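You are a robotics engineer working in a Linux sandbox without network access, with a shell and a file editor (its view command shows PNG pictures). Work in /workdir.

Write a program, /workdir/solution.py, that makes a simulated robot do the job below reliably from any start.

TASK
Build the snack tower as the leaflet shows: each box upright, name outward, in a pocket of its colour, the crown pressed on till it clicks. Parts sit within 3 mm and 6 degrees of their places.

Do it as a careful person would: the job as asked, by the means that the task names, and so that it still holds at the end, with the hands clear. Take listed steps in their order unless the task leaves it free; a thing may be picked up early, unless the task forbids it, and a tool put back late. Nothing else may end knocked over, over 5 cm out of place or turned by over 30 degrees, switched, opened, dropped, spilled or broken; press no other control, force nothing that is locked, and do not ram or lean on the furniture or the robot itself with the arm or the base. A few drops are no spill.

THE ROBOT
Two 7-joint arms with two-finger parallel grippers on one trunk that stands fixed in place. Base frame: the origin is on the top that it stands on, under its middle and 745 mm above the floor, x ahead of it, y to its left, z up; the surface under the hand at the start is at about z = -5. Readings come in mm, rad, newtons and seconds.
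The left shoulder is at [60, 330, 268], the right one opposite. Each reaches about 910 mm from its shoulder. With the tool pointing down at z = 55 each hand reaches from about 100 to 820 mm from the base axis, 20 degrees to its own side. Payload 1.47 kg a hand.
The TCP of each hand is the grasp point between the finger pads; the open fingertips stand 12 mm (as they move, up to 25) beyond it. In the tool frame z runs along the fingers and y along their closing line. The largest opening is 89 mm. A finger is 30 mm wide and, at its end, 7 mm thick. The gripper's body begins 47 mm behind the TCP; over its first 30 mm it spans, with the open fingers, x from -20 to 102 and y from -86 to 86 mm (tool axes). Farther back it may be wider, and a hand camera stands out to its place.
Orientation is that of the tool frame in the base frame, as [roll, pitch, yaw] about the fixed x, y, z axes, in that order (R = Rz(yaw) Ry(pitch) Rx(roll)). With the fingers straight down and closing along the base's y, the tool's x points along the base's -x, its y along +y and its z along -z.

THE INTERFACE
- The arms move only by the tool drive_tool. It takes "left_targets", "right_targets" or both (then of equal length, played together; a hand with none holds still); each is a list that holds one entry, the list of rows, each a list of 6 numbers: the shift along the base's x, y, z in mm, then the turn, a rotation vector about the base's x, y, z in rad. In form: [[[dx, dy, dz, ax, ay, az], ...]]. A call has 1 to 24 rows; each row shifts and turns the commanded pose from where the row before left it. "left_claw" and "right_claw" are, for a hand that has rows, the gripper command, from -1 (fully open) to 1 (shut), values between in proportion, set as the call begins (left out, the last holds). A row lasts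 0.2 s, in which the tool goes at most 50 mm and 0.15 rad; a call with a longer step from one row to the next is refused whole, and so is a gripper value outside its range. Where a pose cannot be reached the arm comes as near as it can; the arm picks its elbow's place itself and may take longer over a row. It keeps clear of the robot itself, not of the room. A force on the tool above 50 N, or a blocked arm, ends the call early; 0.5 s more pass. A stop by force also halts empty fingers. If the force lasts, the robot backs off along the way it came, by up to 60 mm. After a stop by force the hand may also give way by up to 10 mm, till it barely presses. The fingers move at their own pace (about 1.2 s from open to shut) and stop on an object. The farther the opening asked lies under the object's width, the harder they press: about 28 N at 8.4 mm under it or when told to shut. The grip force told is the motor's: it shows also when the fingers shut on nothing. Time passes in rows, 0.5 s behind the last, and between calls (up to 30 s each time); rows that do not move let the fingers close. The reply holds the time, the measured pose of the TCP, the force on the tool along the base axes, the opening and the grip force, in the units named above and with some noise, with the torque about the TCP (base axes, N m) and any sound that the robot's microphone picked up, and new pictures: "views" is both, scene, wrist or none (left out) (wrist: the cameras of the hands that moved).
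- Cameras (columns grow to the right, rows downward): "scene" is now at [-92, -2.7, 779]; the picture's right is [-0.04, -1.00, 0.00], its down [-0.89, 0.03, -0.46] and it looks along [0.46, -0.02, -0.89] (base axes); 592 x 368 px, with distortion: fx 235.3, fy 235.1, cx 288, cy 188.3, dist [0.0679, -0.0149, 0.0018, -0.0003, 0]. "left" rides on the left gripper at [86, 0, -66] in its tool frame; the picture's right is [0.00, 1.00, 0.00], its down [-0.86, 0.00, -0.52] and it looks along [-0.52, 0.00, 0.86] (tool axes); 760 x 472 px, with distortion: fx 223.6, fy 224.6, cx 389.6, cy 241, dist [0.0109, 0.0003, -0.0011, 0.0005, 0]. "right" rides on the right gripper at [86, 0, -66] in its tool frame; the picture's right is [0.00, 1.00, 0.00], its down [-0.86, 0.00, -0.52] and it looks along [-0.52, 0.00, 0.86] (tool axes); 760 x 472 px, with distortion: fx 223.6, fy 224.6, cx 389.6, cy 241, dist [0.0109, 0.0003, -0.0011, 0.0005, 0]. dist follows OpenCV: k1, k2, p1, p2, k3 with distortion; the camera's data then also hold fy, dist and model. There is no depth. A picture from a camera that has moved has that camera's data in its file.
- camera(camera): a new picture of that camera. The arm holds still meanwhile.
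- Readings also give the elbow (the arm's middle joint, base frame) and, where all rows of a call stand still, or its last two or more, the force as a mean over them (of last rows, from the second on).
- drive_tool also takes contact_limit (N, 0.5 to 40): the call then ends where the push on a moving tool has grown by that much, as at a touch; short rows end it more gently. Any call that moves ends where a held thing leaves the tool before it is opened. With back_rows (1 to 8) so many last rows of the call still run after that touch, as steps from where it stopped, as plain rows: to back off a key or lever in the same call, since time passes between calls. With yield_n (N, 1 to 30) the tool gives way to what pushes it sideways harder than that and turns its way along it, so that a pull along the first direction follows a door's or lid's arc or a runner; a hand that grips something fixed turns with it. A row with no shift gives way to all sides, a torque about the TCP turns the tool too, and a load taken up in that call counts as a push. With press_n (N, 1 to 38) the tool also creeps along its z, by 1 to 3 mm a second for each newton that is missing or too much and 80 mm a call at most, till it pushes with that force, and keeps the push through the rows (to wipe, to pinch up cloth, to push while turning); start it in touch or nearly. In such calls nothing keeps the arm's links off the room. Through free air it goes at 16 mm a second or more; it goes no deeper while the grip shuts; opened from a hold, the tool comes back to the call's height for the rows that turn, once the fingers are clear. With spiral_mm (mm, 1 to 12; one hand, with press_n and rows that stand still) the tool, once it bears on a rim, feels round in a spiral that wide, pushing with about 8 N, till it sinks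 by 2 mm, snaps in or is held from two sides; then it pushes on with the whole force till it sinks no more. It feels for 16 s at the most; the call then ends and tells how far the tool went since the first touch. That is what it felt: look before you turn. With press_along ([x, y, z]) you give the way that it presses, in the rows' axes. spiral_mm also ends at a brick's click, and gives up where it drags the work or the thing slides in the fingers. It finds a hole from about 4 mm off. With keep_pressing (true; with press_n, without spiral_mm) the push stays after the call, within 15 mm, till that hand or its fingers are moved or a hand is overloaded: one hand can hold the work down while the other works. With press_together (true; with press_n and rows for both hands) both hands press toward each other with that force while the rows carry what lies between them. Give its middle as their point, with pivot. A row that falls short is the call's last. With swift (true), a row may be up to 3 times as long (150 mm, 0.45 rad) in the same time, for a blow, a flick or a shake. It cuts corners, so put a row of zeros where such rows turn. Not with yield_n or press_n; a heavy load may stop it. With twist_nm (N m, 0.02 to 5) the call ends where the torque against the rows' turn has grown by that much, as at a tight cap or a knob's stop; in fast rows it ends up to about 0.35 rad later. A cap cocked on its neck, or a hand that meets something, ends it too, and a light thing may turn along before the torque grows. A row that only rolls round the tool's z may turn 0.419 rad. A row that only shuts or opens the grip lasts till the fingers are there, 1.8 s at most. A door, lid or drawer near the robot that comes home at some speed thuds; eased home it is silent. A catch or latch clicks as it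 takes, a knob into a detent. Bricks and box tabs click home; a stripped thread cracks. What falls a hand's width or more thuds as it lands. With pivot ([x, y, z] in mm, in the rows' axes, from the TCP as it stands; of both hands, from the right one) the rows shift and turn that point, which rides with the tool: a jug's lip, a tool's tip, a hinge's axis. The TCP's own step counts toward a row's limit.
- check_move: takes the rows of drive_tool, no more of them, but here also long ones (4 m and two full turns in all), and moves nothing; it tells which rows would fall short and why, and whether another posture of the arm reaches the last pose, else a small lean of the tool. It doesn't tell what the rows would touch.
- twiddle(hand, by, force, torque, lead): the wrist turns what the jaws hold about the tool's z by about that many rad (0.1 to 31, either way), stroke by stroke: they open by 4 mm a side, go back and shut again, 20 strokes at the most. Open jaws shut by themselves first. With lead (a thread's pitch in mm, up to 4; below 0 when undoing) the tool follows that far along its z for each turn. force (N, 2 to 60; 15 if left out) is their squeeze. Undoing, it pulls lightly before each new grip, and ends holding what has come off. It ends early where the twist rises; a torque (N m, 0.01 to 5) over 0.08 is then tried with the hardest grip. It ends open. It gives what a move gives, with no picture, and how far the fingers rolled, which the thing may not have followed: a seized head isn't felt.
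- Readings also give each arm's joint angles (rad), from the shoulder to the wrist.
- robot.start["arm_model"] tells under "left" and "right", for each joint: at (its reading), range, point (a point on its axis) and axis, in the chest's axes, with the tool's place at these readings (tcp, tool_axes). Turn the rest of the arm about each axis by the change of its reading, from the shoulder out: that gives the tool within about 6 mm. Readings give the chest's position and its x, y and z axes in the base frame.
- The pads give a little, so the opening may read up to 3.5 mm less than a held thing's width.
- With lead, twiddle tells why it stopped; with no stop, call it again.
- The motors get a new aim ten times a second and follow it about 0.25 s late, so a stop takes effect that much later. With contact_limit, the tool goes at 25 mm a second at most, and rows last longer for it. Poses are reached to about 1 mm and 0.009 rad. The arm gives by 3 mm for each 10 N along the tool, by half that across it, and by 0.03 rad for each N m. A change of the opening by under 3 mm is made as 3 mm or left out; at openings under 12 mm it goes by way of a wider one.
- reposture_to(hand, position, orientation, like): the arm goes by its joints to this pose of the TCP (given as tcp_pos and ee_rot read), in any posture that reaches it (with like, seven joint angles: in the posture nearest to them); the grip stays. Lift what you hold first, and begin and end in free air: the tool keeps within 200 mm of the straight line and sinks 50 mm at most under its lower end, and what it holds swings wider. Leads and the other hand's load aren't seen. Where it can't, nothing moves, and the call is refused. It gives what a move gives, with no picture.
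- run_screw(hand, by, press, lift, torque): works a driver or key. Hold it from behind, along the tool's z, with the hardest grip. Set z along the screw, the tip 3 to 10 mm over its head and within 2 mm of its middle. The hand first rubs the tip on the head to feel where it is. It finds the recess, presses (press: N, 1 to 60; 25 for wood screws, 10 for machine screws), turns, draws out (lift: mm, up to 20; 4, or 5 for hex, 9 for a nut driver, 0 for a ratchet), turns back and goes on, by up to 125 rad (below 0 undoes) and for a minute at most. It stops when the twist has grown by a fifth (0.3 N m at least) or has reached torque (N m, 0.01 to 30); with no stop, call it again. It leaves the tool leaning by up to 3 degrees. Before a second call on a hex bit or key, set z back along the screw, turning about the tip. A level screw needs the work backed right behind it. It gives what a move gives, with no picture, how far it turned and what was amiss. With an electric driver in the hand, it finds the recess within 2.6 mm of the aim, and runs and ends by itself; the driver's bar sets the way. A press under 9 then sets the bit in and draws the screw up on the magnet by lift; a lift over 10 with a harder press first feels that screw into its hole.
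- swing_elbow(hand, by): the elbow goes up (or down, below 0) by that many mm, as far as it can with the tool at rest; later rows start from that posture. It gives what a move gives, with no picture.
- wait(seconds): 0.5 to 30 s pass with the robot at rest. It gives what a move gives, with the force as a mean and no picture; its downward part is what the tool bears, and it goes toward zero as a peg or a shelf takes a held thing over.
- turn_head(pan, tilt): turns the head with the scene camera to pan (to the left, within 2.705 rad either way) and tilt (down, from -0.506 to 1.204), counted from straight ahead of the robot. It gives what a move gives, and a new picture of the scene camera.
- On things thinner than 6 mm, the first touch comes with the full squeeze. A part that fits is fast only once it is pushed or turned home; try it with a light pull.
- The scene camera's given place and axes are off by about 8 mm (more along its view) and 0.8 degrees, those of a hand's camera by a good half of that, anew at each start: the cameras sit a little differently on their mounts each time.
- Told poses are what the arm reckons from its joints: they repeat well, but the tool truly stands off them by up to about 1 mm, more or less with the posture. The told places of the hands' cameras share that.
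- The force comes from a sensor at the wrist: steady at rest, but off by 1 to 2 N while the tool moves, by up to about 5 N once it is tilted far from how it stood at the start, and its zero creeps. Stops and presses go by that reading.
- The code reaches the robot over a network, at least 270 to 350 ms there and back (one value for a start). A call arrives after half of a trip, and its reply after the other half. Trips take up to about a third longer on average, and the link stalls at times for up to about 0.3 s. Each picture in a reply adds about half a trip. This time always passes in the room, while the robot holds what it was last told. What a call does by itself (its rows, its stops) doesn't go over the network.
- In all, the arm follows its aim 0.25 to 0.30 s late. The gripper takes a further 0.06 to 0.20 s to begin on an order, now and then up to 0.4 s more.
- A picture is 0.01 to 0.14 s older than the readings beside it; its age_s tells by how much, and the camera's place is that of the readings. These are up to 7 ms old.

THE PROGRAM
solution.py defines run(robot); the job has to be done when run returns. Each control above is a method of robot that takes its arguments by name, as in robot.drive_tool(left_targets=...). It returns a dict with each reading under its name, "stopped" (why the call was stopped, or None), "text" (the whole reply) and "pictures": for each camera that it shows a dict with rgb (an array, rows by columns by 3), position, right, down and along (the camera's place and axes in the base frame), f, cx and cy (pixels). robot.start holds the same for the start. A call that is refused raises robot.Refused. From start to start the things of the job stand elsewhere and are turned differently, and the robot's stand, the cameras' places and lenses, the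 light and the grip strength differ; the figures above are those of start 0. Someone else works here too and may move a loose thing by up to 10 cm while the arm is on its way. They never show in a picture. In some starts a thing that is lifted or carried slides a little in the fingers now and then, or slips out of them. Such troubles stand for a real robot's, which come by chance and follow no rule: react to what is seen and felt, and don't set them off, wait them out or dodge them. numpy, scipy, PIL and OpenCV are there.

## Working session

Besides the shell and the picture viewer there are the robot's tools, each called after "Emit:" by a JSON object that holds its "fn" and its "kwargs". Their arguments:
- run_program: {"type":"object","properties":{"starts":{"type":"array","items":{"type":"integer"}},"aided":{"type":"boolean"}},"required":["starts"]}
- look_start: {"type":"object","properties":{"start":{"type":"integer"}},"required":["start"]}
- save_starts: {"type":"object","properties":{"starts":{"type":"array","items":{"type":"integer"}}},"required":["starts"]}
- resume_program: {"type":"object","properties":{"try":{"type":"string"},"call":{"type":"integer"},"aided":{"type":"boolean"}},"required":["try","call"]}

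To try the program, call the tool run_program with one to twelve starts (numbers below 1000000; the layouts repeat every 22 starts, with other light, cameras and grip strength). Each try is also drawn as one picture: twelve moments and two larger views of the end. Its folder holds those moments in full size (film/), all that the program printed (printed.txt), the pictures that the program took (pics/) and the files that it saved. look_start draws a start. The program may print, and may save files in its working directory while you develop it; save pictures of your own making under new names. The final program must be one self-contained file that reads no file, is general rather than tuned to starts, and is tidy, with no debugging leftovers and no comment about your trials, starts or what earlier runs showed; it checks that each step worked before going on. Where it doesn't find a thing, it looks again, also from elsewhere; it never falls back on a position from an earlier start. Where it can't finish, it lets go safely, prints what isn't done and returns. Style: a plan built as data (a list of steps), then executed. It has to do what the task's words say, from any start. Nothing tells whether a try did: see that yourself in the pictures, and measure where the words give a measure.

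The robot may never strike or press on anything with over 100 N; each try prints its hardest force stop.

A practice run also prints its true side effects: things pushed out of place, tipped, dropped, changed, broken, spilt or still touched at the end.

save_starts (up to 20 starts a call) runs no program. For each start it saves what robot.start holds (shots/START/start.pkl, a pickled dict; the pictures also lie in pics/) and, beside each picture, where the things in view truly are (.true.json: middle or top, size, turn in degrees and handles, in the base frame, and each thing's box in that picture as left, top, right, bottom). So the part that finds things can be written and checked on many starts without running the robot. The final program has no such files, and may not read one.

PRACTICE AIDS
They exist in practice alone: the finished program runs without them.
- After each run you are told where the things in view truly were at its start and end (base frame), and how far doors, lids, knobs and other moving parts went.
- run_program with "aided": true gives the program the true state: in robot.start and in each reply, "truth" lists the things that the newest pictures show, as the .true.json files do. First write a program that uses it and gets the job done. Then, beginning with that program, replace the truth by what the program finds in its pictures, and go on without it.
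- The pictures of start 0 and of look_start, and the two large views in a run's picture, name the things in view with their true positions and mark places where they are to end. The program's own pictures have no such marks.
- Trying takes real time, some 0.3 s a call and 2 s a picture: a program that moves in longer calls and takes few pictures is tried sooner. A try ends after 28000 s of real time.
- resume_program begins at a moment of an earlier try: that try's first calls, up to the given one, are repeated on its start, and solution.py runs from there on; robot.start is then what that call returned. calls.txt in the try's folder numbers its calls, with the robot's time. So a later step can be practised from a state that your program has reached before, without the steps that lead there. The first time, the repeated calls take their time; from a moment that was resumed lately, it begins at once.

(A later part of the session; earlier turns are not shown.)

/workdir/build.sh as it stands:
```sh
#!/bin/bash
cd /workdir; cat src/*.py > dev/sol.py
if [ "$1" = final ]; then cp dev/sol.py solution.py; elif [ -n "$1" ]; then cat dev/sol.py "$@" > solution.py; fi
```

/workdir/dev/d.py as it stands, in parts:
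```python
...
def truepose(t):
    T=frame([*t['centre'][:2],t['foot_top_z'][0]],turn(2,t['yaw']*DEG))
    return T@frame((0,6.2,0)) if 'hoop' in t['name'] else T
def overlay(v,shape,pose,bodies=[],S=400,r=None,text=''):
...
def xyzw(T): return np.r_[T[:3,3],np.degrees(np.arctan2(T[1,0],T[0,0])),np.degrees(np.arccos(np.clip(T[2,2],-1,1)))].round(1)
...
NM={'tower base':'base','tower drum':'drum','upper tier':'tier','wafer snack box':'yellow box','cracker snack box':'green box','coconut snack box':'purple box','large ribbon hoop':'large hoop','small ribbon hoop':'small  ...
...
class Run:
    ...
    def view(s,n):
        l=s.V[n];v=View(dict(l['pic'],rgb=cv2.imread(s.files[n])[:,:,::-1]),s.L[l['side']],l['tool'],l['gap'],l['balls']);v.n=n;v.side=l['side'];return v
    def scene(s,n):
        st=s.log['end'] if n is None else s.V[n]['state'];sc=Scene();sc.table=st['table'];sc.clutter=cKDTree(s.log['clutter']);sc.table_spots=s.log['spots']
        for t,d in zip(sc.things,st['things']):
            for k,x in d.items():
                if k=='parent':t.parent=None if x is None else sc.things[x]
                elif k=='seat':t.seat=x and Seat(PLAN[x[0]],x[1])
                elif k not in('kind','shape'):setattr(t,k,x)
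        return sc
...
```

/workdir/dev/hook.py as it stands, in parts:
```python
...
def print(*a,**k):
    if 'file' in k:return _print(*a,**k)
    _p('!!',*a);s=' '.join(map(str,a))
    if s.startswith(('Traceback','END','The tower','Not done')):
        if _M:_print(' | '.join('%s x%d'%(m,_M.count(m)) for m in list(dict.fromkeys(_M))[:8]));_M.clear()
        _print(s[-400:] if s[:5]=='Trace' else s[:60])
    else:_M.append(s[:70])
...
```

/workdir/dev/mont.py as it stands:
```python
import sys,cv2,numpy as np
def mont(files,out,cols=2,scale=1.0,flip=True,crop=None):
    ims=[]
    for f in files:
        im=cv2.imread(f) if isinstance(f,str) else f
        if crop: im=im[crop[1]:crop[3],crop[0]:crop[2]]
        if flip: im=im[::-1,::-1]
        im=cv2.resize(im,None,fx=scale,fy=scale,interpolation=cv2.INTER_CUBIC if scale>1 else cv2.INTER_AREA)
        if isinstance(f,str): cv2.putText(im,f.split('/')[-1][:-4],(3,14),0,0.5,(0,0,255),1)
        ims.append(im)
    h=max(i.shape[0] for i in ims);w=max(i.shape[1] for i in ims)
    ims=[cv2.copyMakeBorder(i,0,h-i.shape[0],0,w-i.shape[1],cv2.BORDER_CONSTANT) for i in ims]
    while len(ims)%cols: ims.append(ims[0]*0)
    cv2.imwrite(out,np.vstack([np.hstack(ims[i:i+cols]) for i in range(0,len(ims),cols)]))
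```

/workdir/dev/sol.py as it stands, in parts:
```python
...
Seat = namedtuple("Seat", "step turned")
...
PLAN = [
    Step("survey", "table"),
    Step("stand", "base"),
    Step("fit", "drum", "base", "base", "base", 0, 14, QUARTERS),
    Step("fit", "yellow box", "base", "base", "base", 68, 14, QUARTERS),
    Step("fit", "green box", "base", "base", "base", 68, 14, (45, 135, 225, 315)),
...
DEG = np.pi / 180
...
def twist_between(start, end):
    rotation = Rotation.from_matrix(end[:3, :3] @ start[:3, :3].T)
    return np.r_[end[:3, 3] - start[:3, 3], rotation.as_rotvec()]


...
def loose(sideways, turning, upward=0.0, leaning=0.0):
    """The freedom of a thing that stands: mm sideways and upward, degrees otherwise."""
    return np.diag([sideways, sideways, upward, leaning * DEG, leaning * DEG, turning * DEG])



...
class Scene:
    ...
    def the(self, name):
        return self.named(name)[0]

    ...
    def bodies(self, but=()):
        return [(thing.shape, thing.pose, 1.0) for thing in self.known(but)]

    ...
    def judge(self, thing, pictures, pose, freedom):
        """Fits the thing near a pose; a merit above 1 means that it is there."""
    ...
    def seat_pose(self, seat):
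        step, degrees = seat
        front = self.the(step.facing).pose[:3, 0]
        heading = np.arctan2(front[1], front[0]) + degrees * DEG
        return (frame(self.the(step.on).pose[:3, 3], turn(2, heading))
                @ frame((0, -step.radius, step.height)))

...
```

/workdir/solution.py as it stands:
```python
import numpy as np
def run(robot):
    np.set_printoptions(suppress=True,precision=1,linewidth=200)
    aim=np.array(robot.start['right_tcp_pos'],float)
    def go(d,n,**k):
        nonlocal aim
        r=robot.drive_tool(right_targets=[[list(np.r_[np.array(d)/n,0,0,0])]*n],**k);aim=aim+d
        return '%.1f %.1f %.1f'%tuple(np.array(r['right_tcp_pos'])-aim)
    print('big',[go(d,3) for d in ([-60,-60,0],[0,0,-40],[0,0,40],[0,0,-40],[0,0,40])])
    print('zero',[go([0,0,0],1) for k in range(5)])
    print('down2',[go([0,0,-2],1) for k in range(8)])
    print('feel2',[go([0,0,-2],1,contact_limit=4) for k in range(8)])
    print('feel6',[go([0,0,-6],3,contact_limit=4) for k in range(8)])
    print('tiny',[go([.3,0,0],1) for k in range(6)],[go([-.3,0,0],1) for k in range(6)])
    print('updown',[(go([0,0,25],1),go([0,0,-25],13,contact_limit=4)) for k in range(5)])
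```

```bash
cd /workdir && ls runs | tail -20; for s in 3 9 0; do echo == $s; grep -n -A22 "STEP.*fit topper" runs/019_start$s/trace.txt | cut -c1-170; done; cat dev/t22.py dev/fin.py dev/err.py
```

```text
016_start2
016_start3
016_start5
016_start6
017_start0
018_start0
018_start1
018_start11
018_start15
018_start3
018_start6
019_start0
019_start1
019_start10
019_start11
019_start15
019_start3
019_start6
019_start9
020_start0
== 3
305:STEP call 523 t1177 fit topper
306-MOVE call 523 t1177 topper left 0 c0 w5 g0 lean 3/0 [477.1  98.4   1.4] [ 272.8 -114.4  170. ]
307-   track topper [143] OK m0.98 q1.42 s0.13 w115 n107 [ -5.3  -2.6  -3.4 -14.2   7.7 -35.5]
308-!! fit topper: the topper stands otherwise than it did
309-!! fit topper: no hand can get at the part
310-!! fit topper: no hand can get at the part
311-!! fit topper: no hand can get at the part
312-!! fit topper: no hand can get at the part
313-!! fit topper: no hand can get at the part
314-!! fit topper: no hand can get at the part
315-!! fit topper: no hand can get at the part
316-!! fit topper: no hand can get at the part
317-!! fit topper: no hand can get at the part
318-!! fit topper: no hand can get at the part
319-!! fit topper: no hand can get at the part
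320-!! Not done: fit topper, inspect crown
321-!! END real 1420 cpu 159 sim 1193 calls 530 pics 144
== 9
335:STEP call 577 t1246 fit topper
336-MOVE call 577 t1246 topper right 0 c0 w5 g0 lean 2/0 [ 353.  -118.4    6.9] [ 282.4 -334.   174. ]
337-   track topper [158] OK m0.89 q1.32 s0.10 w160 n111 [ 2.4  4.6  0.7 18.   1.2 43.5]
338-!! fit topper: the topper stands otherwise than it did
339-!! fit topper: no hand can get at the part
340-!! fit topper: no hand can get at the part
341-!! fit topper: no hand can get at the part
342-!! fit topper: no hand can get at the part
343-!! fit topper: no hand can get at the part
344-!! fit topper: no hand can get at the part
345-!! fit topper: no hand can get at the part
346-!! fit topper: no hand can get at the part
347-!! fit topper: no hand can get at the part
348-!! fit topper: no hand can get at the part
349-!! fit topper: no hand can get at the part
350-!! Not done: fit topper, inspect crown
351-!! END real 1457 cpu 157 sim 1260 calls 584 pics 159
== 0
295:STEP call 490 t1057 fit topper
296-MOVE call 490 t1057 topper right 0 c0 w5 g0 lean 2/0 [362.4 269.1   6.6] [293.2   6.8 174.8]
297-   track topper [130] OK m0.96 q-0.25 s1.11 w15 n64 [-0.  -0.5 -0.  -0.2  0.  -0.5]
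298-   track topper [131] OK m1.48 q0.37 s1.25 w24 n60 [-0.1 -0.4 -0.1  0.6  0.4 -0.7]
299-   feel (5,) False [-0.5  0.1 -1.  -0.3 -0.1 -0.2] [-0.6  0.   0.6]
300-   held gap 5.2 F 26.2 [-0.   0.  -0.2  0.   0.   0. ]
301-   track topper [132] OK m1.42 q0.26 s1.27 w3 n57 [-2.6  0.1 -0.2 -0.1 -1.9 -0.8]
302-   track crown [132] OK m1.28 q0.37 s1.05 w723 n55 [ 1.   0.5 -0.   0.   0.   0. ] off [-0.1 -0.4  1.8  0.   0.   0. ]
303-   feel (5,) False [-0.2 -0.8 -0.9 -0.2 -0.4  0.3] [-0.6  0.1  0.4]
304-   track topper [133] OK m1.02 q-0.28 s1.19 w3 n60 [-0.  -0.   0.2  0.1  0.  -0. ]
305-   track crown [133] OK m1.79 q1.08 s1.14 w1377 n46 [0.3 0.  0.1 0.  0.  0. ] off [-0.4 -0.3  1.7  0.   0.   0. ]
306-   feel (2, 4) True [ 0.2 -1.4  2.   0.4 -0.3 -0.2] [-0.3 -0.5  1.1]
307-   track crown [134] OK m1.45 q0.81 s0.97 w572 n38 [-0.2 -0.2 -0.2  0.   0.   0. ] off [-0.2 -0.6  1.9  0.   0.   0. ]
308-   track topper [134] OK m1.21 q0.05 s1.18 w21 n70 [-0.2  0.3 -0.  -3.1 -0.   1.3]
309-STEP call 509 t1091 inspect crown
310-   POSTURE 510 [-0.76, 0.02, 0.83, 1.5, 0.02, 1.78, -0.42] [-0.4, 0.02, 0.47, 1.5, 0.03, 1.78, -0.43]
311-   track base [135, 136, 137] OK m1.27 q0.72 s0.84 w25239 n3636 [-0.3  0.1 -0.4  0.  -0.   0.3]
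312-   track crown [135, 136, 137] OK m1.72 q1.20 s1.00 w3876 n400 [ 0.8  0.2  1.8  0.5  0.6 -0.8] off [-0.5  0.2  0.2  0.1  0.8  0.8]
313-   track topper [135, 136, 137] OK m2.05 q1.60 s1.09 w1397 n262 [0.6 0.  0.2 0.1 0.5 0.1] off [-0.   0.8 -0.1  3.4  1.1 -0.7]
314-!! The tower is built.
315-!! END real 1229 cpu 83 sim 1122 calls 521 pics 138
# replay tracks of base / tier / hoops with the present code
from d import *
J=[];_j=Scene.judge
def j2(s,*a):r=_j(s,*a);J.append(r);return r
Scene.judge=j2
def tw(a,b):t=twist_between(a,b);return np.r_[t[:3],t[3:]/DEG].round(1)
np.set_printoptions(precision=1)
for name,upto in [a.split(':') for a in sys.argv[1:]]:
  R=Run('018_start'+name);rows={}
  for n in range(22,min(len(R.V),int(upto))):
    for (i,a,b) in R.V[n].get('tracked',[]):
      if i>3:continue
      sc=R.scene(n);t=sc.things[i];by=R.V[n]['by'];st=R.V[n]['state']['arms'][R.V[n]['side']]
      if by=='view_from':continue
      v=R.view(n)
      if st['load'] is not None:sc.move(sc.things[st['load']],v.tool@st['held'])
      J.clear();t0=time.time()
      if st['load']==i:ok=sc.track_in_hand(t,v,st['held']) is not None
      else:
        sc.move(t,a);ok=sc.track(t,[v],loose(1,1,1) if i<2 and by!='approach' else None,by=='approach' and t.seat is None)
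      f=max(J,key=lambda f:f.merit)
      if i>1 or f.merit<1.25 or not is_near(a,t.pose,1.5,1):print(name,n,by,t.name,len(sc.family(t)),ok,'m%.2f q%.2f s%.2f w%d n%d'%(f.merit,f.quality,f.support,f.weight,f.count),tw(a,t.pose),'%.1fs'%(time.time()-t0))
      if i<2:rows.setdefault(i,[]).append(np.r_[f.quality,f.support,tw(b,t.pose)])
  for i,r in rows.items():print('  ',i,len(r),np.mean(r,0).round(2).tolist(),np.std(r,0).round(2).tolist())
# close-ups of the finished towers: fin.py RUN
from d import *
ims=[]
for d in sorted(glob.glob(f'/workdir/runs/{sys.argv[1]}_start*'),key=lambda d:int(d.split('start')[-1])):
    R=Run(d.split('/')[-1]);sc=R.scene(None);b=sc.the('base').pose
    N=[n for n in range(len(R.V)) if R.V[n]['by']=='view_from'][-3:];c=b[:3,3]+135*Z
    V=sorted([R.view(n) for n in N],key=lambda v:(v.eye[:3,3]-c)@b[:3,1])
    for v in V[:int(sys.argv[2]) if sys.argv[2:] else 1]:
        w=unit(v.eye[:3,3]-c);ex=unit(np.cross(Z,w));ey=np.cross(w,ex)
        im=ortho(v,c-95*ey,ex,ey,140,215,1.9,0);cv2.putText(im,d.split('start')[-1],(3,14),0,.5,(0,0,255),1);ims.append(im)
mont(ims,'/tmp/a.png',cols=6 if len(ims)>8 else 4,flip=False)
# my base / tier estimate minus truth through a run
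from d import *
np.set_printoptions(precision=1)
for d in sorted(glob.glob(f'/workdir/runs/{sys.argv[1]}*')):
    R=Run(d.split('/')[-1]);o=[];last=None
    for n in range(22,len(R.V)):
        st=R.V[n]['state']
        if st['done']==last or st['done'] not in(3,5,6,8,9,11,13):continue
        T={x['name']:truepose(x) for x in R.V[n]['truth']}
        if 'tower base' not in T:continue
        last=st['done'];r=[]
        for i,nm in ((0,'tower base'),(1,'upper tier'))[:1+(last>8)]:
            if nm in T:e=xyzw(st['things'][i]['pose'])-xyzw(T[nm]);e[3]=(e[3]+45)%90-45;r.append(' '.join('%.1f'%x for x in e[:4]))
        o.append(f'{last}:'+' / '.join(r))
    print(d.split('_')[-1],' | '.join(o))
```

```bash
cd /workdir && sed -n 1,110p runs/019_start1/trace.txt | cut -c1-150
```

```text
STEP call 0 t0 survey table
STEP call 44 t125 stand base
STEP call 44 t125 fit drum
MOVE call 44 t125 drum right 0 c1 w56 g0 lean 15/15 [500.6  43.5  -6.5] [ 320.9 -370.5    7.3]
   track drum [20] OK m1.82 q1.15 s1.13 w4329 n200 [ 0.   0.6 -0.5  0.2 -0.   0.6]
   track drum [21] OK m1.69 q1.15 s1.00 w10249 n194 [ 0.  -0.1  0.8  0.3 -0.   1.1]
   feel (5,) False [ 0.3  0.2 -0.2  0.2  0.3 -0.3] [ 0.5  0.3 -0.2]
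   held gap 55.2 F 27.0 [-0.4  0.  -0.   0.   0.   0. ]
   track drum [22] OK m1.71 q1.17 s1.00 w13962 n167 [ 0.2  0.2 -0.3 -0.5  0.1 -0.7]
   track base [22] OK m1.98 q1.44 s1.12 w12595 n262 [ 0.3  0.2 -0.5 -0.   0.  -0. ]
   feel (5,) False [ 0.4  0.9  0.4  0.1  0.1 -0.1] [-0.3  0.  -1.1]
   track drum [23] OK m1.73 q1.15 s1.04 w14226 n170 [ 0.1  0.2 -0.2  0.   0.  -0. ]
   track base [23] OK m1.76 q1.15 s1.07 w16060 n245 [ 0.2  0.2  0.1 -0.  -0.  -0. ]
   feel (2, 4) True [ 0.3  0.3 17.7 -0.   0.1 -0.1] [-0.6 -0.4 -0.4]
   track drum [24] OK m1.70 q1.14 s1.02 w12112 n171 [-0.3  0.1  0.1 -0.   0.  -0.2]
   track base [24] OK m1.82 q1.25 s1.07 w20688 n244 [-0.2  0.  -0.  -0.  -0.  -0. ]
   feel (2, 4) True [ 0.3  0.4 18.   0.3 -0.1  0.2] [-0.5 -0.3 -0.1]
   call 67 drive_tool stopped in row 3 (right hand): it sank and bears again, or is held from two sides; the commanded pose is now the measured one No
   SPIRAL 67 ['the right tool went since the first touch: [-0.7, -0.2, -13.6]', 'stopped in row 3 (right hand): it sank and bears again, or is held fr
   track base [25] OK m1.85 q1.23 s1.11 w9324 n278 [ 0.  -0.1 -0.1 -0.  -0.  -0. ]
   track drum [25] OK m1.79 q1.07 s1.15 w3809 n168 [-0.   0.2  0.4 -0.5 -0.  -1.9]
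STEP call 70 t188 fit yellow box
MOVE call 70 t188 yellow box left 0 c1 w18 g0 lean 0/0 [ 333.1 -145.3   -6.8] [ 320.  -303.1    7.8]
   track yellow box [26] OK m1.97 q1.23 s1.24 w1356 n88 [-0.3  0.2 -0.3 -0.  -0.  -0.4]
   track yellow box [27] OK m1.97 q1.24 s1.22 w3258 n88 [ 0.1  0.1 -0.6 -0.  -0.  -0.4]
   feel (5,) False [ 0.2  0.1  0.1 -0.2 -0.3  0.3] [-0.1  0.1 -0.3]
   held gap 17.2 F 13.5 [-0.   0.  -0.1  0.   0.   0. ]
   track yellow box [28] OK m2.02 q1.22 s1.29 w4128 n24 [-0.8 -0.   0.1  0.  -0.5  0. ]
   track base [28] OK m1.77 q1.12 s1.10 w4848 n443 [-0.1 -0.9 -0.3  0.   0.  -0.1]
   feel (5,) False [ 0.2 -0.8  0.4 -0.  -0.1  0.1] [-0.2  0.3 -0.7]
   track yellow box [29] OK m2.06 q1.24 s1.31 w3987 n24 [-0.6  0.   0.2 -0.  -0.4  0. ]
   track base [29] OK m1.60 q1.10 s0.94 w10816 n368 [ 0.1 -0.2 -0.3  0.   0.  -0.1]
   feel (2, 4) True [ 0.2 -1.4  3.8 -0.1 -0.2  0.1] [-0.3  0.3  0. ]
   track base [30] OK m1.75 q1.09 s1.10 w4870 n432 [ 0.2  0.5  0.6 -0.  -0.   0.1]
   track yellow box [30] OK m1.87 q1.23 s1.13 w1082 n74 [-0.2  0.6  0.2 -0.  -0.   0.7]
MOVE call 91 t232 yellow box right 270 c1 w18 g0 lean 0/0 [ 374.4 -223.5   -6.8] [ 389.  -369.7    7.8]
   track yellow box [31] OK m1.99 q1.23 s1.26 w1302 n88 [ 0.8  0.2 -0.7 -0.  -0.   0.4]
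   track yellow box [32] OK m1.98 q1.24 s1.23 w3123 n88 [ 0.4  0.1 -0.1 -0.   0.  -0.2]
   feel (5,) False [ 0.9  0.4 -0.4 -0.1  0.2 -0.2] [-0.1  0.   0.3]
   held gap 16.8 F 11.9 [ 0.8  0.  -0.3  0.   0.   0. ]
   track yellow box [33] OK m2.07 q1.24 s1.33 w3691 n24 [-1.4  0.   0.2 -0.  -0.9 -0. ]
   track base [33] OK m1.67 q1.03 s1.05 w5565 n528 [ 0.1  0.1  0.   0.  -0.   0.2]
   feel (5,) False [ 0.2 -0.5 -1.1 -0.   0.   0.1] [ 0.   0.  -0.1]
   track yellow box [34] OK m2.07 q1.24 s1.33 w3378 n24 [-1.3 -0.   0.4  0.  -1.   0. ]
   track base [34] OK m1.65 q1.08 s1.01 w11314 n391 [-0.   0.1 -0.1 -0.   0.   0. ]
   feel (2, 4) True [ 0.  -0.4  4.2 -0.   0.   0.1] [0.  0.1 0.8]
   track base [35] OK m1.67 q1.02 s1.06 w5571 n496 [ 0.2 -0.1  0.4  0.   0.  -0. ]
   track yellow box [35] OK m1.90 q1.23 s1.17 w988 n76 [-0.8  0.2  0.8  0.   0.  -0.2]
MOVE call 112 t276 yellow box right 180 c2 w18 g0 lean 0/0 [ 485.9 -248.2   -6.6] [ 321.5 -438.8    7.5]
   track yellow box [36] OK m2.01 q1.23 s1.27 w1219 n88 [ 0.1  0.4 -0.   0.   0.  -0.2]
   track yellow box [37] OK m1.87 q1.24 s1.13 w3074 n84 [ 0.9 -0.  -1.   0.   0.   0.4]
   feel (5,) False [-0.   0.2 -0.8 -0.  -0.  -0.2] [0.  0.1 0.3]
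   held gap 17.2 F 12.6 [ 0.2  0.  -0.4  0.   0.   0. ]
   track yellow box [38] OK m2.07 q1.24 s1.33 w3199 n24 [-0.4 -0.   0.9  0.  -0.1 -0. ]
   track base [38] OK m1.67 q1.06 s1.03 w7113 n587 [ 0.4 -0.1 -0.3  0.   0.  -0.1]
   feel (5,) False [-0.5 -0.2  0.3 -0.1  0.1 -0.1] [0.  0.  0.1]
   track yellow box [39] OK m2.07 q1.24 s1.33 w3978 n24 [-0.4 -0.   0.7  0.   0.1  0. ]
   track base [39] OK m1.63 q1.08 s0.98 w15609 n491 [-0.3  0.1 -0.1 -0.  -0.   0. ]
   feel (2, 4) True [-0.1 -0.2  4.4 -0.1  0.1 -0.1] [-0.6 -0.2  0.8]
   track base [40] OK m1.69 q1.09 s1.03 w6985 n582 [0.3 0.1 0.1 0.  0.  0. ]
   track yellow box [40] OK m1.96 q1.23 s1.22 w1093 n74 [-0.7  0.4 -0.1  0.   0.   0.9]
MOVE call 131 t312 yellow box right 90 c8 w42 g1 lean 15/15 [ 551.  -365.2   -6.5] [ 253.3 -371.5    7.8]
   track yellow box [41] OK m1.90 q1.07 s1.26 w2044 n119 [ 0.3  0.1 -0.7  0.1  0.   0.3]
   track yellow box [42] OK m1.85 q1.07 s1.21 w4044 n119 [-0.2 -0.5  0.6  0.1  0.   0.4]
   feel (5,) False [-0.1  0.4  0.2  0.3 -0.1 -0.3] [ 0.3 -0.1  0.4]
   held gap 40.4 F 10.3 [-0.3  0.   0.5  0.   0.   0. ]
   track yellow box [43] OK m1.67 q0.90 s1.14 w2933 n55 [-0.4 -0.   0.3 -0.  -0.1 -0. ]
   track base [43] OK m1.63 q0.99 s1.04 w7768 n515 [-0.   0.  -0.2 -0.   0.  -0. ]
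   feel (5,) False [-0.3 -0.  -0.1 -0.   0.1 -0.1] [ 0.3  0.1 -0.3]
   track yellow box [44] OK m1.62 q0.73 s1.18 w2782 n34 [-0.6  0.   1.   0.  -0.2  0. ]
   track base [44] OK m1.49 q1.05 s0.86 w32334 n449 [-0.  -0.1  0.5 -0.   0.  -0. ]
   feel (2, 4) True [-0.2  0.1  4.3 -0.   0.1 -0.1] [0.3 0.3 0.2]
   track base [45] OK m1.67 q1.06 s1.03 w7487 n494 [ 0.   0.1 -0.3  0.   0.   0.1]
   track yellow box [45] OK m1.73 q0.88 s1.20 w1567 n94 [-0.4  0.2 -0.1 -0.  -0.  -0.1]
STEP call 150 t349 fit green box
MOVE call 150 t349 green box left 45 c1 w18 g0 lean 0/0 [ 193.1 -134.    -6.7] [ 272.7 -323.1    7.8]
   track green box [46] OK m2.07 q1.36 s1.26 w1171 n88 [-0.3 -0.6 -0.7 -0.   0.   0. ]
   track green box [47] OK m2.10 q1.42 s1.25 w3227 n88 [ 0.2 -0.1 -0.3 -0.   0.  -0.3]
   feel (5,) False [ 0.   0.2 -0.4  0.1  0.3 -0.3] [-0.2  0.4 -0.3]
   held gap 17.2 F 12.9 [ 0.1  0.  -0.2  0.   0.   0. ]
   track green box [48] OK m2.12 q1.42 s1.27 w3722 n24 [ 0.4 -0.   0.9  0.   1.   0. ]
   track base [48] OK m1.64 q1.03 s1.03 w8810 n660 [ 0.3 -0.7 -0.4 -0.  -0.   0. ]
   feel (5,) False [ 0.5 -0.8  0.4 -0.3  0.1 -0.3] [-0.4  0.1 -0.6]
   track green box [49] OK m2.05 q1.41 s1.20 w3931 n17 [0.4 0.  0.7 0.  1.  0. ]
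   track base [49] OK m1.56 q1.13 s0.89 w20237 n556 [-0.2 -0.1 -0.1  0.  -0.   0. ]
   feel (2, 4) True [ 0.5 -0.7  4.3  0.2 -0.1  0.3] [-0.4  0.2  0.2]
   track base [50] OK m1.68 q1.07 s1.04 w8794 n679 [ 0.  -0.1  0.   0.  -0.  -0. ]
   track green box [50] OK m1.75 q1.00 s1.15 w1044 n64 [-0.1  0.2  0.8 -0.   0.   0.7]
MOVE call 170 t392 green box right 225 c1 w18 g0 lean 0/0 [500.3 -32.6  -6.7] [ 369.2 -417.6    8.2]
   track green box [51] OK m2.08 q1.36 s1.26 w1170 n90 [ 0.2  0.5 -0.5  0.   0.   0.2]
   track green box [52] OK m2.04 q1.40 s1.20 w3086 n88 [ 0.2 -0.3 -0.1 -0.  -0.   0.3]
   track topper [52] OK m1.18 q-0.13 s1.26 w249 n55 [-0.3 -0.1 -0.   0.4 -0.  -0.7]
   feel (5,) False [ 0.3 -0.2 -0.2 -0.1 -0.2  0.2] [-0.1 -0.3  0.2]
   held gap 16.8 F 12.9 [-0.3  0.  -0.   0.   0.   0. ]
   track green box [53] OK m2.10 q1.34 s1.30 w3168 n24 [-0.7  0.   0.2 -0.   0.2 -0. ]
   track base [53] OK m1.59 q0.96 s1.01 w9382 n739 [ 0.4 -0.8  0.1  0.  -0.   0.1]
   feel (5,) False [-0.4 -0.7  1.2 -0.1 -0.3 -0.2] [-0.1  0.   0.1]
   track green box [54] OK m2.17 q1.42 s1.32 w3318 n18 [-0.4  0.   0.3  0.   0.3 -0. ]
   track base [54] OK m1.56 q1.08 s0.92 w20957 n623 [ 0.2  0.3  0.2 -0.  -0.  -0.1]
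   feel (2, 4) True [-0.1 -0.7  3.9  0.1  0.1 -0.3] [-0.1  0.1  0.7]
   track base [55] OK m1.59 q0.98 s1.00 w10095 n768 [-0.2 -0.3  0.   0.  -0.   0. ]
   track green box [55] OK m1.97 q1.31 s1.18 w1059 n66 [ 0.   0.  -0.4  0.  -0.   0.4]
MOVE call 192 t438 green box right 315 c2 w18 g0 lean 0/0 [283.6 -78.4  -6.6] [ 368.7 -322.3    7.9]
   track green box [56] OK m2.12 q1.38 s1.29 w1311 n88 [-0.1  0.2 -0.8  0.  -0.   0.4]
   track green box [57] OK m2.13 q1.42 s1.27 w2767 n84 [ 0.2  0.   0.3 -0.   0.   0. ]
   feel (5,) False [-0.5 -0.5 -0.2  0.   0.  -0.1] [ 0.1 -0.2  0.3]
   held gap 17.2 F 12.4 [ 0.7  0.  -0.1  0.   0.   0. ]
   track green box [58] OK m2.00 q1.17 s1.30 w3762 n24 [-0.6 -0.   0.9  0.   0.2  0. ]
   track base [58] OK m1.54 q0.90 s1.00 w10369 n775 [ 0.2  0.4  0.3  0.  -0.  -0.1]
   feel (5,) False [-0.5 -0.2 -0.8  0.1  0.1  0.2] [0.1 0.  0. ]
```

```bash
cd /workdir && python3 - <<'E'
import re,glob
for d in sorted(glob.glob('runs/019_start*')):
    cur=None;fe=[]
    def out():
        if cur and (len([f for f in fe if 'SP' not in f])>1):print(d[-8:],cur,' ; '.join(fe))
    for l in open(d+'/trace.txt'):
        if l.startswith('MOVE'):
            out();cur=' '.join(l.split('[')[0].split()[2:]);fe=[]
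        elif 'feel (2, 4)' in l: fe.append(re.sub(' +',' ',' '.join(l.split('[')[1].replace(']','').split()[:3])))
        elif 'SPIRAL' in l: fe.append('SP'+re.findall(r'touch: (\[.*?\])',l)[0] if 'touch:' in l else 'SP?')
    out()
E
```

```text
9_start0 265 t586 tier right 0 c0 w24 g0 lean 0/0 0.4 0.8 17.6 ; 0.7 0.8 18. ; SP[0.1, -1.8, -13.8]
9_start0 309 t674 purple box left 180 c2 w42 g1 lean 0/0 -0.2 -0.4 18. ; -0.4 -0.6 18.9 ; SP[-3.4, 3.9, -6.9] ; 0.2 -0.9 4.3
9_start1 44 t125 drum right 0 c1 w56 g0 lean 15/15 0.3 0.3 17.7 ; 0.3 0.4 18. ; SP[-0.7, -0.2, -13.6]
_start10 61 t167 drum left 0 c0 w56 g0 lean 0/0 0.6 -0.4 17.2 ; 0.2 -0.9 17.7 ; SP[-0.2, 1.0, -13.7]
_start11 107 t273 yellow box left 90 c1 w18 g0 lean 0/0 -0.2 -0.5 21.3 ; 0.1 0. 4.5
_start11 214 t487 green box right 45 c1 w18 g0 lean 0/0 -0.7 0. 11.6 ; -0.3 0.7 4.
_start11 343 t775 purple box right 180 c1 w42 g1 lean 0/0 -1. 0.3 18.8 ; -0.3 0.3 18.8 ; SP[-1.7, -1.1, -5.0]
_start15 49 t139 drum right 0 c0 w56 g0 lean 0/0 0.2 0.2 17.6 ; -0.1 0.5 17.6 ; SP[-0.5, -0.3, -13.5]
_start15 360 t809 purple box right 270 c8 w42 g2 lean 0/0 -0.4 -0.6 18.7 ; 0.2 0.1 5.4
_start15 482 t1058 topper right 0 c0 w5 g0 lean 2/0 1.1 1. 20.2 ; 0.9 0.6 3.4
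9_start3 49 t135 drum left 0 c0 w56 g0 lean 0/0 0. -0.4 17.2 ; 0.2 -0.5 17.6 ; SP[-0.7, 0.9, -13.6]
9_start3 72 t196 yellow box left 0 c1 w18 g0 lean 0/0 -0.1 -0.2 19.7 ; -0.2 0.5 3.8
9_start3 114 t276 yellow box right 180 c1 w18 g0 lean 0/0 0.4 0.3 20.1 ; 0.4 -0.2 11.8 ; SP[-0.6, -3.9, -4.3]
9_start3 415 t944 purple box left 270 c9 w42 g2 lean 0/0 1.1 -0.4 20.7 ; 0.9 -0.5 20.7 ; SP[-0.7, 0.3, -1.7] ; -0.1 1. 5.9
9_start6 51 t138 drum left 0 c0 w56 g0 lean 0/0 0.2 -0.5 21.3 ; -0.2 0.2 3.9
9_start9 124 t295 yellow box right 0 c2 w18 g0 lean 15/15 -1.1 -0.4 19.4 ; -0. -0.6 3.4
9_start9 206 t457 green box right 45 c3 w18 g0 lean 0/0 0.4 -0.9 19.7 ; -0.3 -1.1 3.8
```

```bash
cd /workdir && ./build.sh && cd dev && cat > t30.py <<'E'
from d import *
ims=[]
for s,n in ((3,143),(9,158),(0,130),(1,None),(6,None),(10,None),(15,None)):
    R=Run(f'019_start{s}')
    if n is None:n=[k for k in range(len(R.V)) if R.V[k]['by']=='approach' and R.V[k]['state']['done']==15][0]
    sc=R.scene(n);t=sc.the('topper');v=R.view(n)
    for fr in (t.kind.play,loose(2,8,1,3)):
        f=sc.judge(t,[(v,v.labels)],t.pose,fr);print(s,'m%.2f q%.2f s%.2f w%d n%d'%(f.merit,f.quality,f.support,f.weight,f.count),xyzw(t.pose),xyzw(f.pose),xyzw(sc.the('holder').pose))
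    ims.append(overlay(v,t.shape,t.pose,sc.bodies([t]),300,r=70,text=str(s)))
mont(ims,'/tmp/a.png',cols=4,flip=False)
E
OMP_NUM_THREADS=1 python3 t30.py
```

```text
3 m0.70 q-0.18 s0.81 w1 n57 [ 477.1   98.4    1.4 -124.1    3. ] [ 475.6   99.     1.4 -123.8    2.4] [475.6  98.5 -10.6 147.8   0. ]
3 m0.66 q-0.49 s0.95 w16 n55 [ 477.1   98.4    1.4 -124.1    3. ] [ 474.2   99.9    1.3 -122.6    1. ] [475.6  98.5 -10.6 147.8   0. ]
9 m0.26 q-0.62 s0.63 w27 n55 [ 353.  -118.4    6.9  -63.     2.5] [ 351.7 -119.2    6.8  -61.1    1.8] [ 352.7 -118.5   -5.1   26.8    0. ]
9 m0.25 q-0.79 s0.72 w55 n55 [ 353.  -118.4    6.9  -63.     2.5] [ 350.3 -119.8    6.8  -62.1    1. ] [ 352.7 -118.5   -5.1   26.8    0. ]
0 m0.96 q-0.25 s1.11 w15 n64 [ 362.4  269.1    6.6 -111.5    2.5] [ 362.   269.3    6.6 -111.     2.6] [361.8 269.6  -5.4 158.8   0. ]
0 m0.96 q-0.26 s1.12 w14 n64 [ 362.4  269.1    6.6 -111.5    2.5] [ 361.8  269.2    6.6 -111.     2.5] [361.8 269.6  -5.4 158.8   0. ]
1 m1.20 q0.03 s1.18 w9 n71 [ 528.2 -142.     5.  -127.8    1.6] [ 528.1 -141.7    5.  -128.6    1.8] [ 528.4 -142.2   -7.    51.7    0. ]
1 m1.20 q0.05 s1.17 w9 n64 [ 528.2 -142.     5.  -127.8    1.6] [ 527.9 -141.6    5.  -128.7    1.7] [ 528.4 -142.2   -7.    51.7    0. ]
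6 m0.55 q-0.88 s1.08 w8 n64 [496.   40.3  10.7 -91.8   2.5] [495.2  40.3  10.7 -91.9   2. ] [495.3  40.5  -1.3 -91.6   0. ]
6 m0.74 q-0.60 s1.10 w5 n63 [496.   40.3  10.7 -91.8   2.5] [495.1  40.2  10.6 -93.4   1.9] [495.3  40.5  -1.3 -91.6   0. ]
10 m0.62 q-0.72 s1.05 w7 n64 [368.1 -97.8  10.5 -88.9   2.2] [367.6 -98.1  10.5 -88.5   2.3] [367.7 -98.3  -1.5   1.2   0. ]
10 m0.63 q-0.69 s1.05 w7 n64 [368.1 -97.8  10.5 -88.9   2.2] [367.5 -98.   10.5 -88.5   2.3] [367.7 -98.3  -1.5   1.2   0. ]
15 m1.02 q-0.10 s1.09 w12 n65 [ 477.2  187.     3.4 -111.     2.2] [ 476.8  187.4    3.4 -109.9    2.1] [477.2 186.8  -8.6  70.2   0. ]
15 m1.01 q-0.13 s1.09 w12 n65 [ 477.2  187.     3.4 -111.     2.2] [ 476.7  187.4    3.4 -109.9    2. ] [477.2 186.8  -8.6  70.2   0. ]
```

View /tmp/a.png

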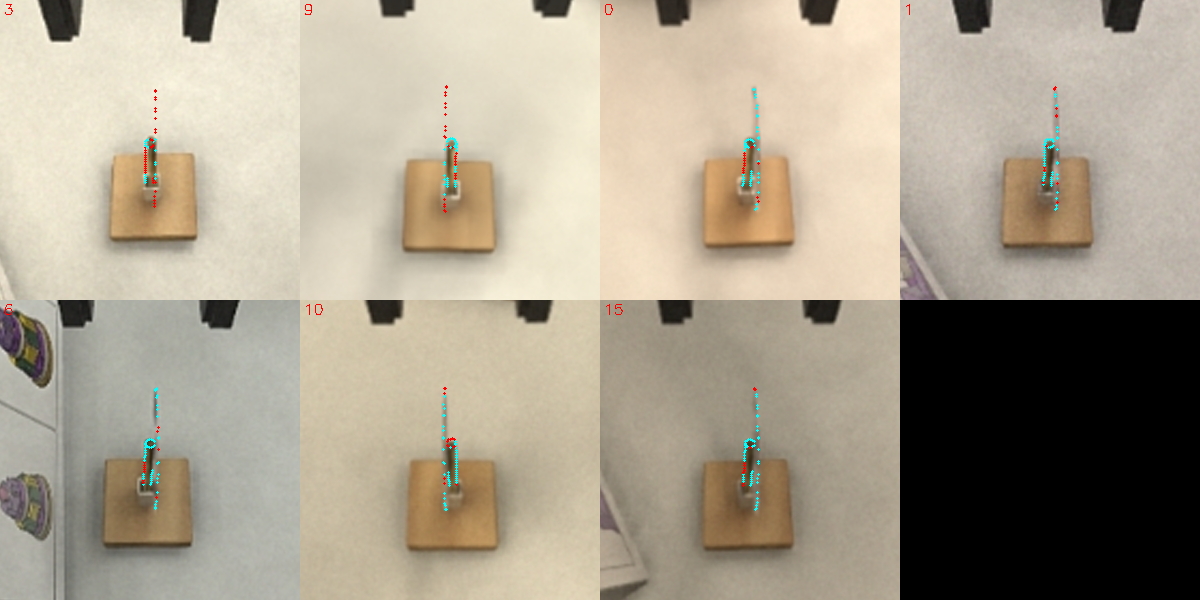

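```bash
cd /workdir && for s in 0 11 6; do echo == $s; awk '/STEP.*fit (large|small) hoop/{p=1} /STEP.*fit (tier|crown)/{p=0} p' runs/019_start$s/trace.txt | grep -v "track \(base\|tier\).*OK\|POSTURE\|feel (5" | cut -c1-150 | sed 's/  */ /g' | head -48; done
```

```text
== 0
STEP call 238 t530 fit large hoop
MOVE call 238 t530 large hoop left 0 c2 w52 g0 lean 0/0 [ 342.2 -203.9 -4.7] [293.8 6.9 25.8]
 track large hoop [70] OK m1.51 q0.79 s1.04 w3426 n164 [ 0.7 -0.1 -0.3 0. 0. 3. ]
 track large hoop [71] OK m1.61 q1.05 s0.98 w8763 n108 [ 0.4 0.1 -0. 0. -0. -1.5]
 held gap 51.7 F 21.3 [ 0.2 0. -0. 0. 0. 0. ]
 track large hoop [72] OK m1.43 q0.60 s1.07 w13868 n102 [-0.9 -0.6 2.4 0. -1.1 -0.3]
 track large hoop [73] OK m1.39 q0.51 s1.08 w14747 n102 [-0.2 0.5 -0.2 -0. 0.2 0.3]
 feel (2, 4) True [-0.1 -0.3 2.7 0.1 -0.2 0.2] [-0.3 0.4 0.7]
 track large hoop [74] OK m1.06 q0.04 s1.04 w487 n19 [0.3 0.1 0.4 0. 0. 0. ]
STEP call 258 t569 centre large hoop
 track large hoop [75, 76, 77] OK m1.40 q0.73 s0.96 w3006 n263 [ 0. 0.2 -0.8 -0.1 -0. 0. ] off [-0. 0.1 0.4 -0.1 0.1 -0. ]
STEP call 418 t915 fit small hoop
MOVE call 418 t915 small hoop right 0 c3 w40 g0 lean 0/0 [ 583.1 -270.4 -4.4] [294. 7.5 106.3]
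 track small hoop [115] OK m1.56 q0.73 s1.12 w2654 n221 [-0.2 -0.4 0.5 0. 0. 0. ]
 track small hoop [116] OK m1.61 q0.95 s1.04 w7831 n171 [ 0.3 -0.1 -0.2 -0. -0. -1.5]
 held gap 36.8 F 17.2 [-0.3 0. -0.3 0. 0. 0. ]
 track small hoop [117] OK m1.38 q0.71 s0.95 w12876 n124 [ 0.9 -0.5 -1.1 -0.2 0.3 -0.5]
 track small hoop [118] OK m1.34 q0.61 s0.98 w12837 n124 [ 0.4 -0. 0.3 -0.1 -0.4 -0. ]
 feel (2, 4) True [-0.5 0.5 5.5 0.2 0. -0.3] [-0.9 0.3 2.1]
 track small hoop [119] OK m1.38 q0.48 s1.10 w1244 n77 [ 0.7 -0.7 -0. 0. 0. 0. ]
STEP call 440 t961 centre small hoop
 track small hoop [120, 121, 122] OK m1.43 q0.86 s0.91 w3089 n367 [-0. -0.1 -1.5 0.3 -0.2 -0.1] off [-0.6 0.6 1.5 -0.2 -0.3 0.1]
== 11
STEP call 265 t595 fit large hoop
MOVE call 265 t595 large hoop left 0 c3 w52 g0 lean 0/0 [ 342.5 -220.6 -2. ] [334.2 -9.4 28.1]
 track large hoop [77] OK m1.59 q0.92 s1.04 w3670 n168 [ 0.6 -0.2 -0.4 0. -0. 1.5]
 track large hoop [78] OK m1.64 q1.22 s0.91 w9155 n109 [-0.1 0.2 0.1 0. 0. 0. ]
 held gap 52.8 F 23.8 [0.3 0. 0.3 0. 0. 0. ]
 track large hoop [79] OK m1.36 q0.59 s1.01 w16156 n102 [ 0.2 -0.4 0.8 0. -0.7 -0.2]
 track large hoop [80] OK m1.30 q0.47 s1.01 w15862 n102 [ 0.3 0.2 0.1 -0. -0.4 0.1]
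 feel (2, 4) True [-0.5 -0.2 4.8 0.2 -0.2 0.2] [-0.1 0.1 1.2]
 track large hoop [81] OK m1.21 q0.45 s0.94 w711 n19 [-1.2 -0.2 0.2 0. 0. 0. ]
STEP call 288 t645 centre large hoop
 track large hoop [82, 83, 84] OK m1.46 q0.89 s0.93 w3011 n315 [ 0. 0.1 -1.4 -0.1 -0.2 0. ] off [-0.2 -1.2 1.1 0.1 0.2 -0. ]
STEP call 418 t948 fit small hoop
MOVE call 418 t948 small hoop right 0 c2 w40 g0 lean 0/0 [ 537.2 -296.8 -2.6] [333.5 -9.7 108.9]
 track small hoop [114] OK m1.64 q0.78 s1.18 w3006 n221 [-0.2 0. -0.4 0. 0. 0. ]
 track small hoop [115] OK m1.60 q1.04 s0.98 w7792 n142 [ 0.1 -0.1 -0.5 -0. 0. 1.5]
 held gap 35.6 F 11.0 [0.5 0. 0.5 0. 0. 0. ]
 track small hoop [116] OK m1.24 q0.44 s0.98 w13727 n111 [ 0.8 0.5 -0.6 -0.1 -0.1 0.4]
 track small hoop [117] OK m1.29 q0.49 s1.00 w13938 n111 [-0. 0.4 0.4 -0.1 -0.8 0.2]
 feel (2, 4) True [ 0.1 0.4 3.3 0.1 -0.1 0.3] [-0.3 0.7 0.8]
 track small hoop [118] OK m1.22 q0.62 s0.85 w1370 n75 [-0.9 -3.3 -0.4 0. 0. 0. ]
STEP call 438 t988 centre small hoop
 track small hoop [119, 120, 121] LOST m0.63 q-0.02 s0.64 w3437 n366 [ 1.9 -1. -2.9 -0.4 -0.4 0. ] off [-3.3 -0.9 0.4 -0. -0. -0. ]
!! centre small hoop: a small hoop is out of its seat
!! centre small hoop: the small hoop is nowhere to be seen
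!! centre small hoop: the small hoop is nowhere to be seen
!! centre small hoop: the small hoop is nowhere to be seen
!! centre small hoop: the small hoop is nowhere to be seen
!! centre small hoop: the small hoop is nowhere to be seen
!! centre small hoop: the small hoop is nowhere to be seen
!! centre small hoop: the small hoop is nowhere to be seen
!! centre small hoop: the small hoop is nowhere to be seen
!! centre small hoop: the small hoop is nowhere to be seen
!! centre small hoop: the small hoop is nowhere to be seen
!! centre small hoop: the small hoop is nowhere to be seen
!! Not done: centre small hoop, fit crown, press crown, fit topper, inspect crown
!! END real 1674 cpu 102 sim 1748 calls 722 pics 243
== 6
STEP call 238 t532 fit large hoop
MOVE call 238 t532 large hoop right RELAY c7 w52 g0 lean 0/0 [ 211.8 -440.4 -1.4] [ 116. -154. -1.]
 track large hoop [71] OK m1.50 q0.83 s1.00 w3460 n179 [0.4 0. 0. 0. 0. 0. ]
 track large hoop [72] OK m1.70 q1.19 s0.98 w8368 n110 [-0.1 0.2 -0.3 0. -0. 1.5]
 held gap 52.4 F 22.2 [-0.1 0. -0.3 0. 0. 0. ]
 track large hoop [73] OK m1.74 q1.27 s0.98 w13079 n106 [-1.9 -1.2 6.2 0.1 -4.4 -0.7]
 track large hoop [74] OK m1.74 q1.27 s0.98 w13314 n106 [ 0.4 -0.4 0.3 0.1 -0.8 -0.2]
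 feel (2, 4) True [-0.7 -0.4 5. 0.2 0.2 -0.1] [0.1 0. 0.1]
 track large hoop [75] OK m1.55 q0.93 s0.99 w3522 n197 [ 1.5 -0. 0.6 0. 0. 0. ]
MOVE call 258 t573 large hoop left 0 c2 w52 g0 lean 0/0 [ 114.9 -155.1 -1.5] [ 326. -224.6 29.1]
 track large hoop [76] OK m1.36 q0.89 s0.83 w3732 n169 [-0.4 0.2 -0.1 0. 0. 0. ]
 track large hoop [77] OK m1.71 q1.14 s1.02 w8472 n107 [-0.2 0.1 -0.2 0. 0. 0. ]
 held gap 52.0 F 27.3 [-0.3 0. 0.3 0. 0. 0. ]
 track large hoop [78] OK m1.40 q0.62 s1.03 w12933 n103 [-2.4 -0.1 6.9 0.1 -4.1 -0. ]
 track large hoop [79] OK m1.30 q0.45 s1.04 w14775 n104 [-0.1 0.1 0.3 -0. -0. 0. ]
 feel (2, 4) True [ 0. -0.3 2.5 0.1 -0.1 0.1] [ 0. -0.6 0.6]
 track large hoop [80] OK m1.21 q0.20 s1.09 w669 n17 [ 0.8 -0.1 0.8 0. 0. 0. ]
STEP call 282 t628 centre large hoop
 track large hoop [81, 82, 83] OK m1.40 q0.75 s0.96 w2728 n304 [-0. 0. -1.2 -0.1 -0.1 0. ] off [-0.2 0.9 0.5 -0.1 0.1 -0. ]
STEP call 447 t1001 fit small hoop
MOVE call 447 t1001 small hoop right 0 c5 w40 g0 lean 0/0 [ 613.4 -455.7 -1.4] [ 326. -224.1 109.8]
 track small hoop [127] OK m1.53 q0.62 s1.16 w2737 n221 [-0.4 -0.2 0.2 -0. -0. -3. ]
 track small hoop [128] OK m1.51 q0.76 s1.05 w7818 n174 [ 0.2 0.3 -0.6 0. 0. 0. ]
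 held gap 36.4 F 15.2 [ 0.2 0. -0.2 0. 0. 0. ]
 track small hoop [129] OK m1.37 q0.60 s1.01 w12323 n125 [ 0.9 0.1 -1. -0. 0.6 0.1]
 track small hoop [130] OK m1.40 q0.64 s1.02 w12832 n124 [-0. 0.1 0. -0. -0.2 0. ]
 feel (2, 4) True [ 0.7 0.3 4.5 0.3 0. -0.2] [-0.2 -0.1 0.5]
 track small hoop [131] OK m1.35 q0.65 s0.96 w1233 n81 [ 3.2 -0.1 0.4 0. 0. 0. ]
STEP call 466 t1040 centre small hoop
 track small hoop [132, 133, 134] OK m1.33 q0.72 s0.90 w2977 n242 [ 0.2 -1.2 -0.8 0.2 0.5 -0. ] off [-1.2 2.9 0.4 0.4 0.4 0. ]
MOVE call 473 t1059 small hoop left 0 c8 w40 g0 lean 1/0 [ 328.7 -222.9 109.8] [ 325.9 -224.4 109.4]
 track small hoop [135] OK m1.21 q0.51 s0.91 w1182 n79 [1. 1.2 1.4 0. 0. 0. ] off [-0. 3.9 -1.1 0.4 0.4 0. ]
 track small hoop [136] OK m1.51 q0.62 s1.14 w1342 n35 [ 0.6 -0.7 2. 0. 0. 0. ] off [-0.8 4.5 -3.1 0.4 0.4 0. ]
 held gap 38.4 F 21.4 [0.2 0. 0.6 0. 0. 0. ]
 feel (2, 8) False [-0.5 -0.3 2.4 0. -0.2 -0. ] [-1.6 0.6 3.6]
 track small hoop [137] OK m1.24 q0.54 s0.92 w1253 n102 [ 1.2 0.3 -0.9 0. 0. 0. ]
 track small hoop [138, 139, 140] OK m1.32 q0.80 s0.84 w2961 n306 [-1.6 -1.3 0.3 -0.4 0.7 -0. ] off [-1.7 1.1 0.5 0.2 -0.8 0. ]
MOVE call 499 t1117 small hoop left 0 c7 w40 g0 lean 1/0 [ 327.5 -222.7 109.7] [ 326.6 -224.6 109.2]
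 track small hoop [141] OK m1.33 q0.75 s0.88 w1336 n85 [0.1 1.1 0.1 0. 0. 0. ] off [-0.6 1.1 0.4 0.2 -0.8 0. ]
 track small hoop [142] OK m1.44 q0.59 s1.08 w1286 n33 [0.9 0.4 3.2 0. 0. 0. ] off [-0.1 2. -2.8 0.2 -0.8 0. ]
 held gap 37.6 F 17.0 [ 0.4 0. -0.3 0. 0. 0. ]
 feel (2, 8) False [-0.8 -1.2 2.5 -0.2 -0. -0. ] [-1.1 1.5 3.5]
 track small hoop [143] OK m1.23 q0.48 s0.95 w1341 n69 [ 0.6 -1.7 1.5 0. 0. 0. ]
 track small hoop [144, 145, 146] OK m1.22 q0.65 s0.83 w2910 n249 [-1.1 0.7 0.2 -0.2 -0.4 -0. ] off [-0.4 1. -1.6 0.1 -0.4 0. ]
```

```bash
cd /workdir/dev && cat > t31.py <<'E'
from d import *
np.set_printoptions(precision=1)
def tw(a,b):t=twist_between(a,b);R=a[:3,:3];return np.r_[t[:3]@R,t[3:]@R/DEG].round(1)
for d in sorted(glob.glob('/workdir/runs/019*')):
    R=Run(d.split('/')[-1]);seen=set()
    for n,l in enumerate(R.V):
        T={x['name']:x for x in l['truth']}
        seen|=set(T)
        if l['state']['done']>=11 and 'small ribbon hoop' in T:
            sc=R.scene(n);seat=sc.seat_pose(Seat(PLAN[11],0));t=sc.the('small hoop')
            if n<160:print(d[-7:],n,l['by'],l['state']['done'],'true',tw(seat,truepose(T['small ribbon hoop'])),'mine',None if t.pose is None else tw(seat,t.pose))
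    print(d[-7:],seen-set(NM))
E
OMP_NUM_THREADS=1 python3 t31.py | cut -c1-200 | head -70
```

```text
_start0 set()
_start1 set()
start10 set()
start11 set()
start15 set()
_start3 set()
_start6 set()
_start9 set()
```

```bash
cd /workdir/dev && python3 - <<'E'
from d import *
import collections
for d in sorted(glob.glob('/workdir/runs/019*')):
    R=Run(d.split('/')[-1]);c=collections.Counter()
    for n,l in enumerate(R.V):
        c.update({x['name'] for x in l['truth']})
    print(d[-7:],len(R.V),dict(c), max(len(l['truth']) for l in R.V))
print(R.V[-1]['truth'][:2])
E
grep -l "small ribbon" /workdir/shots/*/pics/*.true.json | cut -d/ -f4 | sort -u | tr '\n' ' '
```

```text
_start0 138 {'cracker snack box': 138, 'upper tier': 138, 'large ribbon hoop': 138, 'tower base': 138, 'tower drum': 138, 'coconut snack box': 138, 'wafer snack box': 138} 16
_start1 166 {'cracker snack box': 166, 'upper tier': 166, 'large ribbon hoop': 166, 'tower base': 166, 'tower drum': 166, 'coconut snack box': 166, 'wafer snack box': 166} 16
start10 167 {'cracker snack box': 167, 'upper tier': 167, 'large ribbon hoop': 167, 'tower base': 167, 'tower drum': 167, 'coconut snack box': 167, 'wafer snack box': 167} 16
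start11 243 {'cracker snack box': 243, 'upper tier': 243, 'large ribbon hoop': 243, 'tower base': 243, 'tower drum': 243, 'coconut snack box': 243, 'wafer snack box': 243} 16
start15 138 {'cracker snack box': 138, 'upper tier': 138, 'large ribbon hoop': 138, 'tower base': 138, 'tower drum': 138, 'coconut snack box': 138, 'wafer snack box': 138} 16
_start3 144 {'cracker snack box': 144, 'upper tier': 144, 'large ribbon hoop': 144, 'tower base': 144, 'tower drum': 144, 'coconut snack box': 144, 'wafer snack box': 144} 16
_start6 165 {'cracker snack box': 165, 'upper tier': 165, 'large ribbon hoop': 165, 'tower base': 165, 'tower drum': 165, 'coconut snack box': 165, 'wafer snack box': 165} 16
_start9 159 {'cracker snack box': 159, 'upper tier': 159, 'large ribbon hoop': 159, 'tower base': 159, 'tower drum': 159, 'coconut snack box': 159, 'wafer snack box': 159} 16
[{'name': 'tower base', 'centre': [283.0, -336.0, 9.0], 'size': [190.0, 190.0, 30.0], 'yaw': -5.0, 'tilt': 0, 'foot_top_z': [-6.0, 25.0]}, {'name': 'tower drum', 'centre': [283.0, -336.0, 56.0], 'size': [56.0, 56.0, 96.0], 'yaw': -95.0, 'tilt': 0, 'foot_top_z': [8.0, 104.0]}]
20 5 7 
```

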